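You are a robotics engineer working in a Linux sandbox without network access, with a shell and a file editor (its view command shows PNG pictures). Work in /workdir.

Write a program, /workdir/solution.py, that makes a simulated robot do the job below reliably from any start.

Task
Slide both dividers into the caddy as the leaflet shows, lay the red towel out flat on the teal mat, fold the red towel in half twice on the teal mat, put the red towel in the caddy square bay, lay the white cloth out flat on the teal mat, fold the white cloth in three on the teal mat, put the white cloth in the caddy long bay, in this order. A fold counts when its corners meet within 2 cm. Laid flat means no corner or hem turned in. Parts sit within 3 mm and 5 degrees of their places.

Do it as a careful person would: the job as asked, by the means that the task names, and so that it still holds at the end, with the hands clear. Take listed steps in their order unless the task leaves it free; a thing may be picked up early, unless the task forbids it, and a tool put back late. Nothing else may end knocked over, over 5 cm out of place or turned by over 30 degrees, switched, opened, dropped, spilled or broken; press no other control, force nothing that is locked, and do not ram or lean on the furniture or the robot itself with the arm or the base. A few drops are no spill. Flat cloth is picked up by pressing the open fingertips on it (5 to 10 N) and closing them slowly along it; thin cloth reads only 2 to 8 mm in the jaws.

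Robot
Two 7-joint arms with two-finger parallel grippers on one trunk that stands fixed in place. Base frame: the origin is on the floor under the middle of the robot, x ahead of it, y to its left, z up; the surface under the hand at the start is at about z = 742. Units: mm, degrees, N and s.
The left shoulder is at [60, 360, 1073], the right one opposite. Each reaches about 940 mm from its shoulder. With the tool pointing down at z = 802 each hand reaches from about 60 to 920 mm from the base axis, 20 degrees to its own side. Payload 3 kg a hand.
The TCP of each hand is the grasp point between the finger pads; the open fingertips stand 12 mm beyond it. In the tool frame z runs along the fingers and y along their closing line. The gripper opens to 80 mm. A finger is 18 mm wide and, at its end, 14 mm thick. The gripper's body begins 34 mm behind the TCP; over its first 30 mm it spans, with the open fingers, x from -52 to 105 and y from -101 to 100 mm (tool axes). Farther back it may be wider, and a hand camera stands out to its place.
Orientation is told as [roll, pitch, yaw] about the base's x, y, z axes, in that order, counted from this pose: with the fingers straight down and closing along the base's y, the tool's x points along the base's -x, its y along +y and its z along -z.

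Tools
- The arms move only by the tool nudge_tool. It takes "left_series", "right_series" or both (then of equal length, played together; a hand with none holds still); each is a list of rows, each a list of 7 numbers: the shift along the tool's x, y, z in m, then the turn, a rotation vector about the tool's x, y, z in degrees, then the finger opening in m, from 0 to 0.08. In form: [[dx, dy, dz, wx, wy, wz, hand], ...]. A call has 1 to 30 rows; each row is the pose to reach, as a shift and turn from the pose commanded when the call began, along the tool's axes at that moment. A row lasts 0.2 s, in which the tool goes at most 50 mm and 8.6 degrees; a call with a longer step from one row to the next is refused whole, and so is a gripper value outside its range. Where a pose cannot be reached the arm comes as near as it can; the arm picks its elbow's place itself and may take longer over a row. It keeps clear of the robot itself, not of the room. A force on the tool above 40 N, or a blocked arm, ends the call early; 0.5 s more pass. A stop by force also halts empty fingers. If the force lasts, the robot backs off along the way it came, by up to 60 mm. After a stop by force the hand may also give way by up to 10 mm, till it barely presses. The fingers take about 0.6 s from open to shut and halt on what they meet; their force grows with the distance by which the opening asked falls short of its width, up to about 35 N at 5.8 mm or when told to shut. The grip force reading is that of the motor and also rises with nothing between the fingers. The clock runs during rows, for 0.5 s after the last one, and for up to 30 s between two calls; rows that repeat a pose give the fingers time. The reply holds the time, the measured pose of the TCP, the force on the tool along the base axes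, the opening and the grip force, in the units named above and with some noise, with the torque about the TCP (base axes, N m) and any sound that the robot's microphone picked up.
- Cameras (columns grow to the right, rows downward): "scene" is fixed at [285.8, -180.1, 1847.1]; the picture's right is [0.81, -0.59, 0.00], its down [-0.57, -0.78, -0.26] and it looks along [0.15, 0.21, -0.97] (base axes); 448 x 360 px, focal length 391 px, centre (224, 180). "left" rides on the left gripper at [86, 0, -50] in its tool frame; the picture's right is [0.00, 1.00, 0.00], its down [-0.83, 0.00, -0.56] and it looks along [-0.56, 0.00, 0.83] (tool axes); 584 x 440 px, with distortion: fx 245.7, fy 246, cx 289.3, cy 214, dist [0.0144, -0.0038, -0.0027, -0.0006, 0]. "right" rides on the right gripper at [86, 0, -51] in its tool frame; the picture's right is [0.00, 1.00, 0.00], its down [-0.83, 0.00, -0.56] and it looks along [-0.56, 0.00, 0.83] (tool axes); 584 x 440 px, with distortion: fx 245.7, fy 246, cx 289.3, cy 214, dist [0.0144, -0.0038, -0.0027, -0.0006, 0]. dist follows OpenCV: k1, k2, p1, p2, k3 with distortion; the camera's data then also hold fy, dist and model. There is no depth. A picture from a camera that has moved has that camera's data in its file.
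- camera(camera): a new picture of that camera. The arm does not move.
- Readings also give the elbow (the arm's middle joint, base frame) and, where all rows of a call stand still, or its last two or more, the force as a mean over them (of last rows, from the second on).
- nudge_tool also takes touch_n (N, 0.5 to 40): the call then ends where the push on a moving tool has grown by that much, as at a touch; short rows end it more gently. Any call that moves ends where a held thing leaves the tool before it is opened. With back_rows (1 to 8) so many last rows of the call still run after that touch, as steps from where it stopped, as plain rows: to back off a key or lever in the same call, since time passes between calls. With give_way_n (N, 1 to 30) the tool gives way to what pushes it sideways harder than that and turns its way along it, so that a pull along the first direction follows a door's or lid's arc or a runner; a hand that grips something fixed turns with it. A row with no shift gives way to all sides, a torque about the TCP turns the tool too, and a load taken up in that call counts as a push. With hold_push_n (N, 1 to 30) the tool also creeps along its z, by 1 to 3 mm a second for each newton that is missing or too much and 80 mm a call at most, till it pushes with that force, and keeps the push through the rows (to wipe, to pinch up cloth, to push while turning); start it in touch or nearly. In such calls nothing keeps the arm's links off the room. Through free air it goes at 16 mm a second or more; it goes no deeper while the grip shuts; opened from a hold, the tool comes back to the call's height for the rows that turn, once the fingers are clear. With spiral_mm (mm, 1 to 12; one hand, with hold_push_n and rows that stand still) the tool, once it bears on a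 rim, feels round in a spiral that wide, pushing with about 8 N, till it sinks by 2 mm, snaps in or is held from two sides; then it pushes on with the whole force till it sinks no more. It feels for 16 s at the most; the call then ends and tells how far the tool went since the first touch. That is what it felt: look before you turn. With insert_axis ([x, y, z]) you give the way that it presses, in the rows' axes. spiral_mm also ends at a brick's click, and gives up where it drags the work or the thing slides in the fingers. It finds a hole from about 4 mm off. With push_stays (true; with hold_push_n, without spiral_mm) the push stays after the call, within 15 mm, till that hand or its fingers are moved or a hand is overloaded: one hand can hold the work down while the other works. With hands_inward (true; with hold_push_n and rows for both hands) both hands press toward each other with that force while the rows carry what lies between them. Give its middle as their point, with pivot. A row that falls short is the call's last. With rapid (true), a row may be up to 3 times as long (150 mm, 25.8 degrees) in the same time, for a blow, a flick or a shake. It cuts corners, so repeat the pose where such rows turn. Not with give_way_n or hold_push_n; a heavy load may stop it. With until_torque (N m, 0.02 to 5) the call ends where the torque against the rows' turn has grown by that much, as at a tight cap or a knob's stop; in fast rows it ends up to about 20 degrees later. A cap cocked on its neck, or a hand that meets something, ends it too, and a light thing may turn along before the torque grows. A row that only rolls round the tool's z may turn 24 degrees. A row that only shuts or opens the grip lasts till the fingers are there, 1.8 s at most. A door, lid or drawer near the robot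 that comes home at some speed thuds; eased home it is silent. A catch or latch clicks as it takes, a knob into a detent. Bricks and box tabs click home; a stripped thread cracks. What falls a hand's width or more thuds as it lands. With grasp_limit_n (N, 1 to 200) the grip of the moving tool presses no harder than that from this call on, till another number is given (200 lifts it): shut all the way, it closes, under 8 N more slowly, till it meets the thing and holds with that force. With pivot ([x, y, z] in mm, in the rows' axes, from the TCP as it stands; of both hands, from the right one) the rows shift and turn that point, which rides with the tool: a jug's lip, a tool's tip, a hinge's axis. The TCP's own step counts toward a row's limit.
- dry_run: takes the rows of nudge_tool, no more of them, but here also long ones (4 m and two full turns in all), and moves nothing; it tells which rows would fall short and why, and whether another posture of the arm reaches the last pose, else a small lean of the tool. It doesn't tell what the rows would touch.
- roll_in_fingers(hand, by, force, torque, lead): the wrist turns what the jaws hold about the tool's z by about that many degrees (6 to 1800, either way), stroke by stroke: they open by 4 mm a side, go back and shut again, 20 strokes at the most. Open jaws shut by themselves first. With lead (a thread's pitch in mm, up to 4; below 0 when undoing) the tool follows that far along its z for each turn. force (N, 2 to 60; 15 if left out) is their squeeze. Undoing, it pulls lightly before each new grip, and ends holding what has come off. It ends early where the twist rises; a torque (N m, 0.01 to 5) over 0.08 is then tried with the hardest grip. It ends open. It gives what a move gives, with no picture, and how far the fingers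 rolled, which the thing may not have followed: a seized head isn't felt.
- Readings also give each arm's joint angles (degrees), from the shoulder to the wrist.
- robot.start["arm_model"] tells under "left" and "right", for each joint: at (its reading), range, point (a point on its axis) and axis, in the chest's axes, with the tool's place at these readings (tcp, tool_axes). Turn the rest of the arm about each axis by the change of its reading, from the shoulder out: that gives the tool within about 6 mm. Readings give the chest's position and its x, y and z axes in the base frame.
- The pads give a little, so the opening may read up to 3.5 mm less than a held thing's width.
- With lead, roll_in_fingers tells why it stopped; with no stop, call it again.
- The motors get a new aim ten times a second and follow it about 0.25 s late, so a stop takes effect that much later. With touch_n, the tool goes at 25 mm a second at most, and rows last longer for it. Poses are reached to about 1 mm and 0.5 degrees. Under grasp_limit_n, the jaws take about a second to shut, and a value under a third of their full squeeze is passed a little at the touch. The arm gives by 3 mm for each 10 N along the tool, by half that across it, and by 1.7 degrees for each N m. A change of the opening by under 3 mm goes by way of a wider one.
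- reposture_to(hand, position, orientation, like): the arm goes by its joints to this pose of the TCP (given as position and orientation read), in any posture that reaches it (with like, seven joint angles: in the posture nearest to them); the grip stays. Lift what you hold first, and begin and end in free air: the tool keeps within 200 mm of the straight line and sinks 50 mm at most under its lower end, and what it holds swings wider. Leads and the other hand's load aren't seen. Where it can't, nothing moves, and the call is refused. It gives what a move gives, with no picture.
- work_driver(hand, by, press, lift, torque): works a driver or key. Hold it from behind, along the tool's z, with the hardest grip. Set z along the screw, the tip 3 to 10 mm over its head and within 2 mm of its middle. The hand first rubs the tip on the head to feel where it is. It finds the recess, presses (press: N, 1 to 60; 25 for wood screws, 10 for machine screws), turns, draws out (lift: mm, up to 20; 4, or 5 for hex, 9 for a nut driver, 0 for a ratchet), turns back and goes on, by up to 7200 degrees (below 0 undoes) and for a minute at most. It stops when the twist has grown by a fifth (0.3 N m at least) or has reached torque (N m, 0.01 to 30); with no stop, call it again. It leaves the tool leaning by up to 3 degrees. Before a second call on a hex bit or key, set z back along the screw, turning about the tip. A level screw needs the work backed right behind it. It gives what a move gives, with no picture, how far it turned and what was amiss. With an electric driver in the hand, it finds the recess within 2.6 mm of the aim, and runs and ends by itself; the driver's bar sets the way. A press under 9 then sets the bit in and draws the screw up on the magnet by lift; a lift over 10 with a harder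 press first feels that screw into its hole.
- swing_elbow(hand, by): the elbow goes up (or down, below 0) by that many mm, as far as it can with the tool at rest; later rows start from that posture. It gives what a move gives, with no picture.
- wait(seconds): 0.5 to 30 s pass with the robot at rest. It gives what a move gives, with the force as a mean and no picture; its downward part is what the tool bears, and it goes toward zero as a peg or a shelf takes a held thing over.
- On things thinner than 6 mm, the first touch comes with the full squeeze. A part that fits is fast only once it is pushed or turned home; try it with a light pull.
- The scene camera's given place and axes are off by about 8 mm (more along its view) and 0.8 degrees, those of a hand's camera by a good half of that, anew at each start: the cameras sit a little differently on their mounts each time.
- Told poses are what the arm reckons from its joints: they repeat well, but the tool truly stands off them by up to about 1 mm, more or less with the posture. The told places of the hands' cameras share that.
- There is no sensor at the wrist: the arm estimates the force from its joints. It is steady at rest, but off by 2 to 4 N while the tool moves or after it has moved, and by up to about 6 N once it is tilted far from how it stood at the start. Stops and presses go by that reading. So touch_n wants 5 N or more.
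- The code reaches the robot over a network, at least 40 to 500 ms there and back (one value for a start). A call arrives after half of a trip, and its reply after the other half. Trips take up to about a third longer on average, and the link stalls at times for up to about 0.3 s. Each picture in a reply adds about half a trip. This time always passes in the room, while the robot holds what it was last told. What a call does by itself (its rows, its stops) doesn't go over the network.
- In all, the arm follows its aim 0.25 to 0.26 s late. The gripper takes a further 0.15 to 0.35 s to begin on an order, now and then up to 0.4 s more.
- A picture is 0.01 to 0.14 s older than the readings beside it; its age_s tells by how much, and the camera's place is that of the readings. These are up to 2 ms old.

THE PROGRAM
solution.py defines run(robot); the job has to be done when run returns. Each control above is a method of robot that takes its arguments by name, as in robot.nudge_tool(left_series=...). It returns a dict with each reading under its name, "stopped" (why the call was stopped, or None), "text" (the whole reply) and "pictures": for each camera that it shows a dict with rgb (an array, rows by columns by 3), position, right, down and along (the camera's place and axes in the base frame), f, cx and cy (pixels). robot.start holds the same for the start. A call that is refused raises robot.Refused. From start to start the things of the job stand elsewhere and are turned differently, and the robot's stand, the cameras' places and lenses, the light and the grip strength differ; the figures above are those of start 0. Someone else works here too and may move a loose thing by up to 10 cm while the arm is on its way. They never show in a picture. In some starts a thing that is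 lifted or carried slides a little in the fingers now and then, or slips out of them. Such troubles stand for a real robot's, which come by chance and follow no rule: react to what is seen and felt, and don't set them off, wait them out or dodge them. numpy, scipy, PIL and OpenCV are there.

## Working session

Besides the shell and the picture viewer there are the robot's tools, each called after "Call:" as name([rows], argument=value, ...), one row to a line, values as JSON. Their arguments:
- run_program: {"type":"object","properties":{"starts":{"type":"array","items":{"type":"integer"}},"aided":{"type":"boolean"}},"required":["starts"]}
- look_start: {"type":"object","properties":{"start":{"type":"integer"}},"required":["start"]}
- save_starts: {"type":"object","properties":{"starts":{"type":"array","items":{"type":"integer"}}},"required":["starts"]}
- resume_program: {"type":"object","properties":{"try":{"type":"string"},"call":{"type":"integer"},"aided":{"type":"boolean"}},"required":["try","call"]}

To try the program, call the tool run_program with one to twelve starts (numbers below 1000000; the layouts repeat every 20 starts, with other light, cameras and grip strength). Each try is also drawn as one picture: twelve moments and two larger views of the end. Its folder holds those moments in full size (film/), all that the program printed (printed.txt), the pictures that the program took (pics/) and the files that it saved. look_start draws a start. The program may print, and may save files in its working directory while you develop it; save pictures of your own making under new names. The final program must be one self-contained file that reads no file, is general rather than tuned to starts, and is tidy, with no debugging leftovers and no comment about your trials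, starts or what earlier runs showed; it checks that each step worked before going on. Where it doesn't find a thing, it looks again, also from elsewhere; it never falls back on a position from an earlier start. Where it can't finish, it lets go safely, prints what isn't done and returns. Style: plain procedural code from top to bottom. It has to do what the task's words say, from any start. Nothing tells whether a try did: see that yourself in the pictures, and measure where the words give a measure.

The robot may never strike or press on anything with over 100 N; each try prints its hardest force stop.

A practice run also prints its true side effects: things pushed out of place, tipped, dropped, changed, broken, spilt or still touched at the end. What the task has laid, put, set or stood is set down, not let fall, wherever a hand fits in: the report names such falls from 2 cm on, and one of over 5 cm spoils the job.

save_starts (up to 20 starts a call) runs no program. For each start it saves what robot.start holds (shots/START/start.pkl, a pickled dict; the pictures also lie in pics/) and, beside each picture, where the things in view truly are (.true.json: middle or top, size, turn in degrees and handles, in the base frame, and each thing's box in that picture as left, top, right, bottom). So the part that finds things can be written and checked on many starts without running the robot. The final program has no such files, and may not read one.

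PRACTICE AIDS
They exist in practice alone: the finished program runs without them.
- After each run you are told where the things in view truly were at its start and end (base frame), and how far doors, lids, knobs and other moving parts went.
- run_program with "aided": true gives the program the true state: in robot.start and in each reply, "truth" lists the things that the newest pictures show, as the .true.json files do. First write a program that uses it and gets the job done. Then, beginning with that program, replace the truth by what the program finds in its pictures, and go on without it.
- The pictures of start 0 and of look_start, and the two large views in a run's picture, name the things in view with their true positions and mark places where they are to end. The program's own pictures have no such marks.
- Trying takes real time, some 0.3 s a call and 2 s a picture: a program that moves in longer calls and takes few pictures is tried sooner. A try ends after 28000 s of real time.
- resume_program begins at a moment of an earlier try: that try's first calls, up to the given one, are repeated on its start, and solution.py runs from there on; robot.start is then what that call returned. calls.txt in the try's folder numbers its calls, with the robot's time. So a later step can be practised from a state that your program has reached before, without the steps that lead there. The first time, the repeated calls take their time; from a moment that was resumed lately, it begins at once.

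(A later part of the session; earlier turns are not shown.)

View /workdir/v/ends051.png

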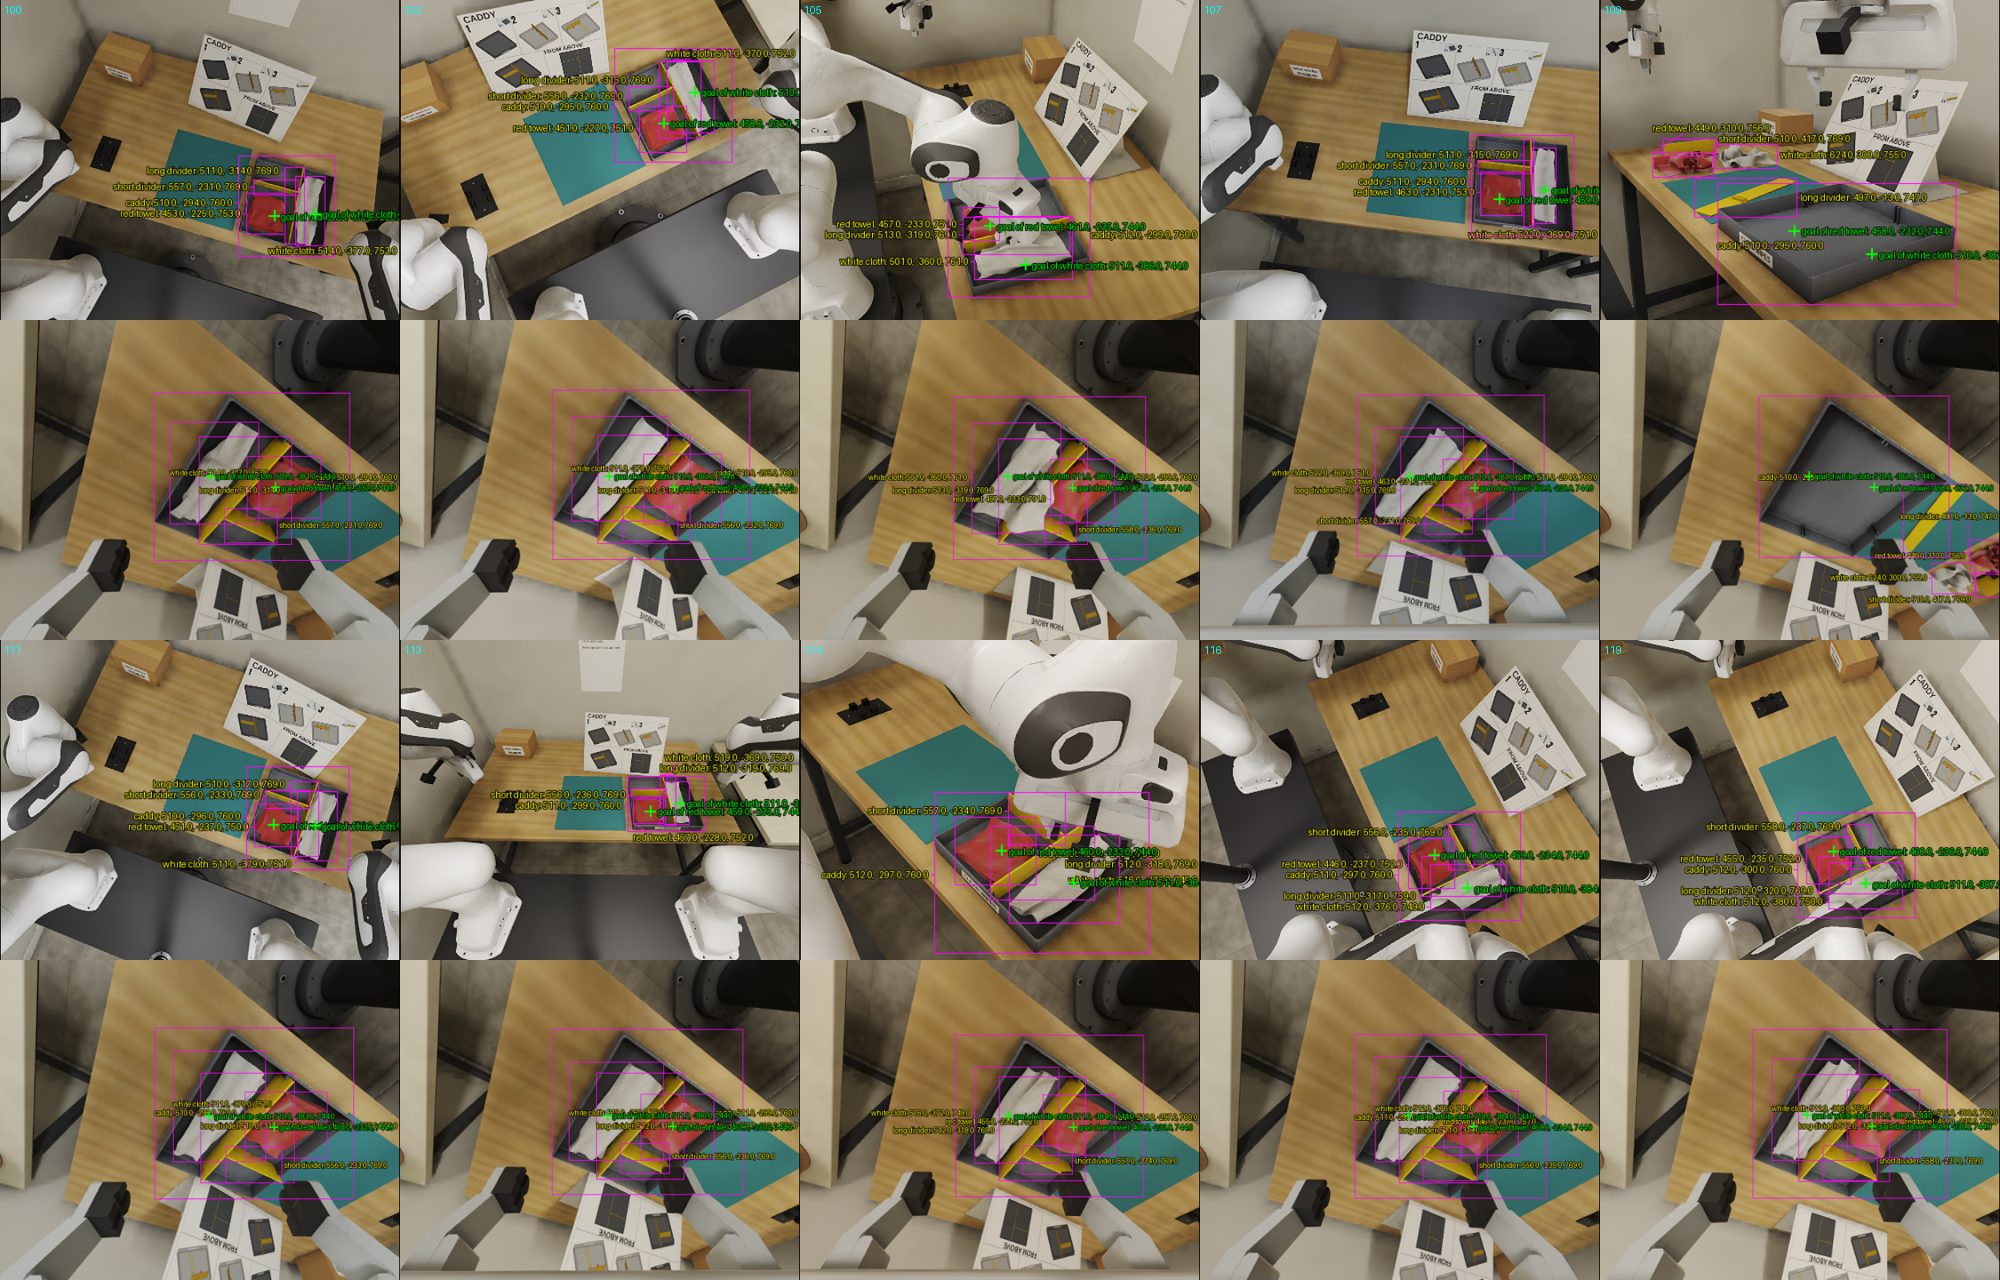

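View /workdir/v/red.png

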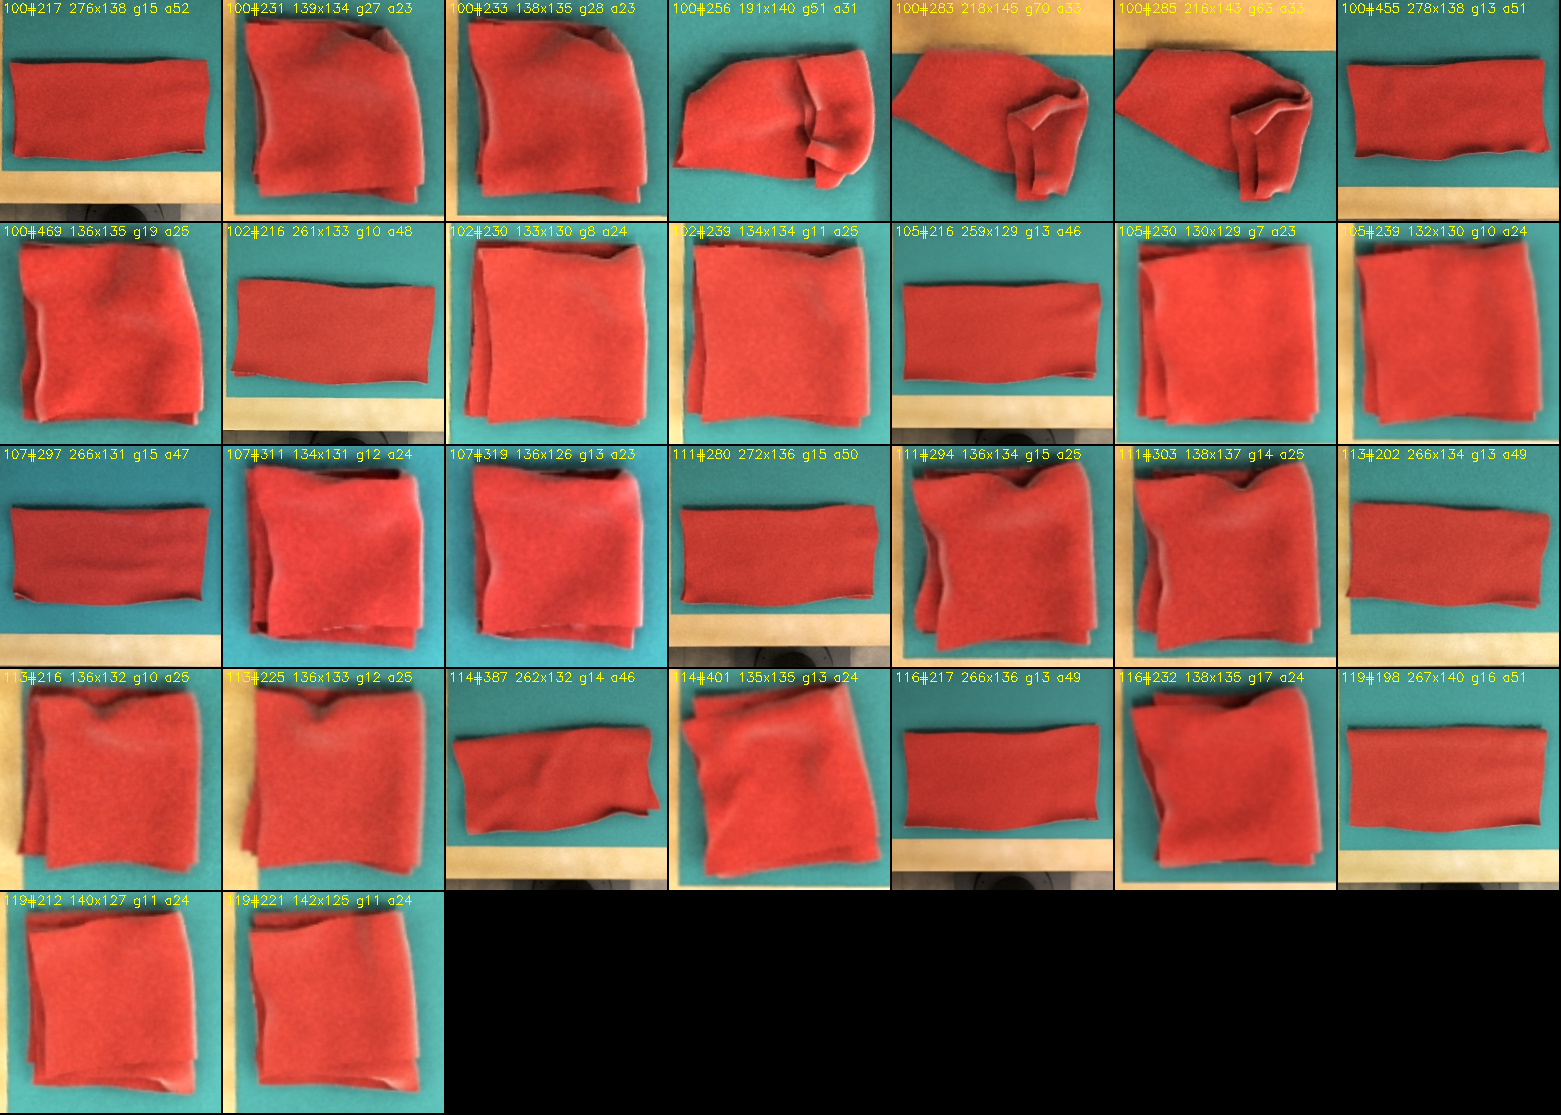

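View /workdir/v/white.png

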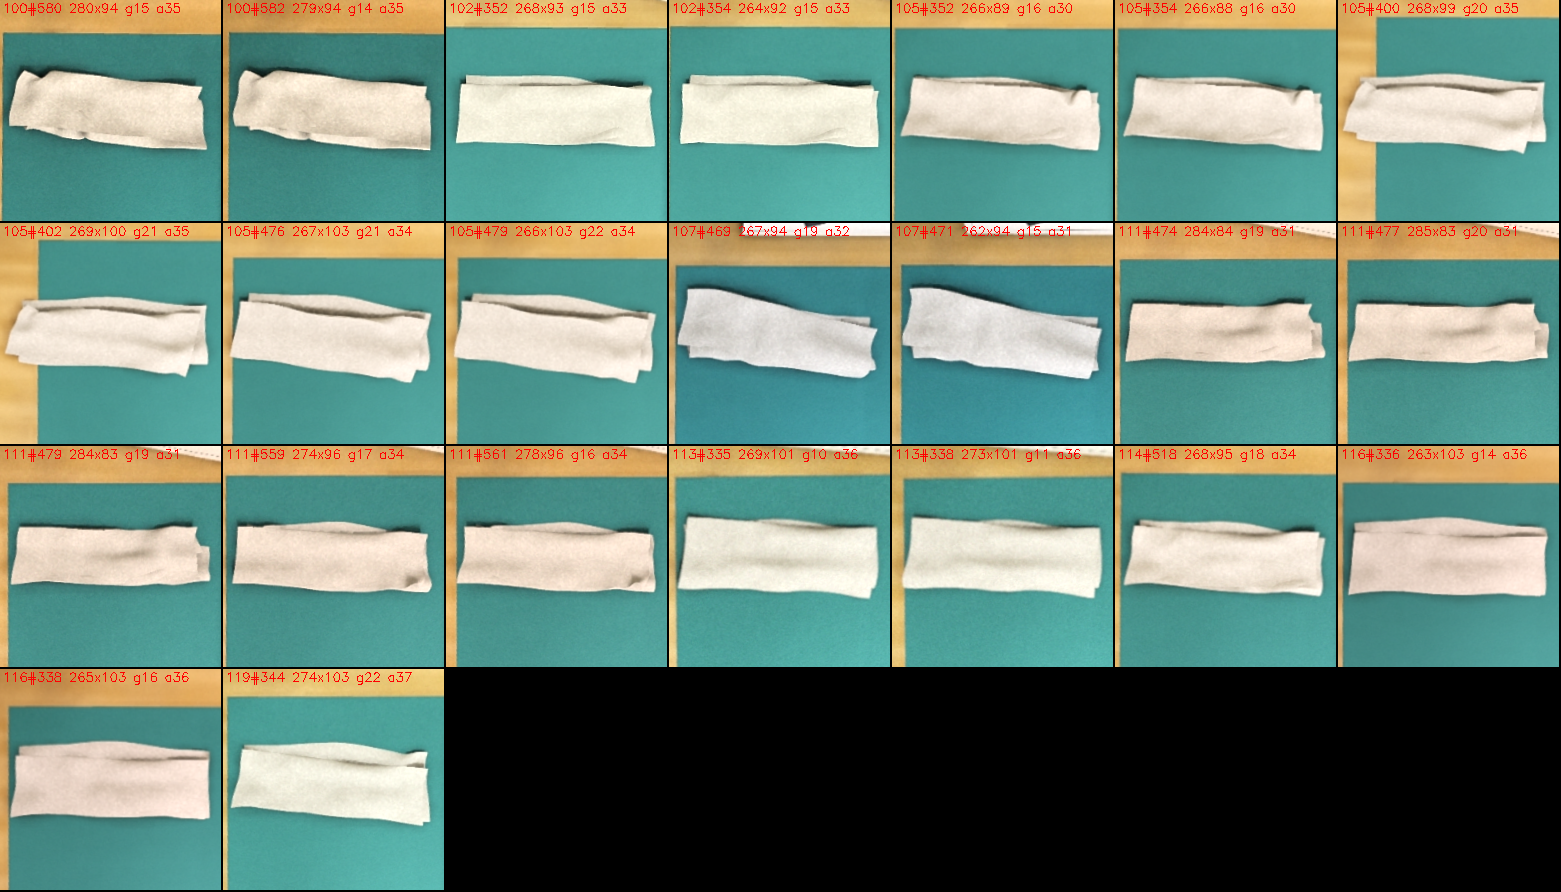

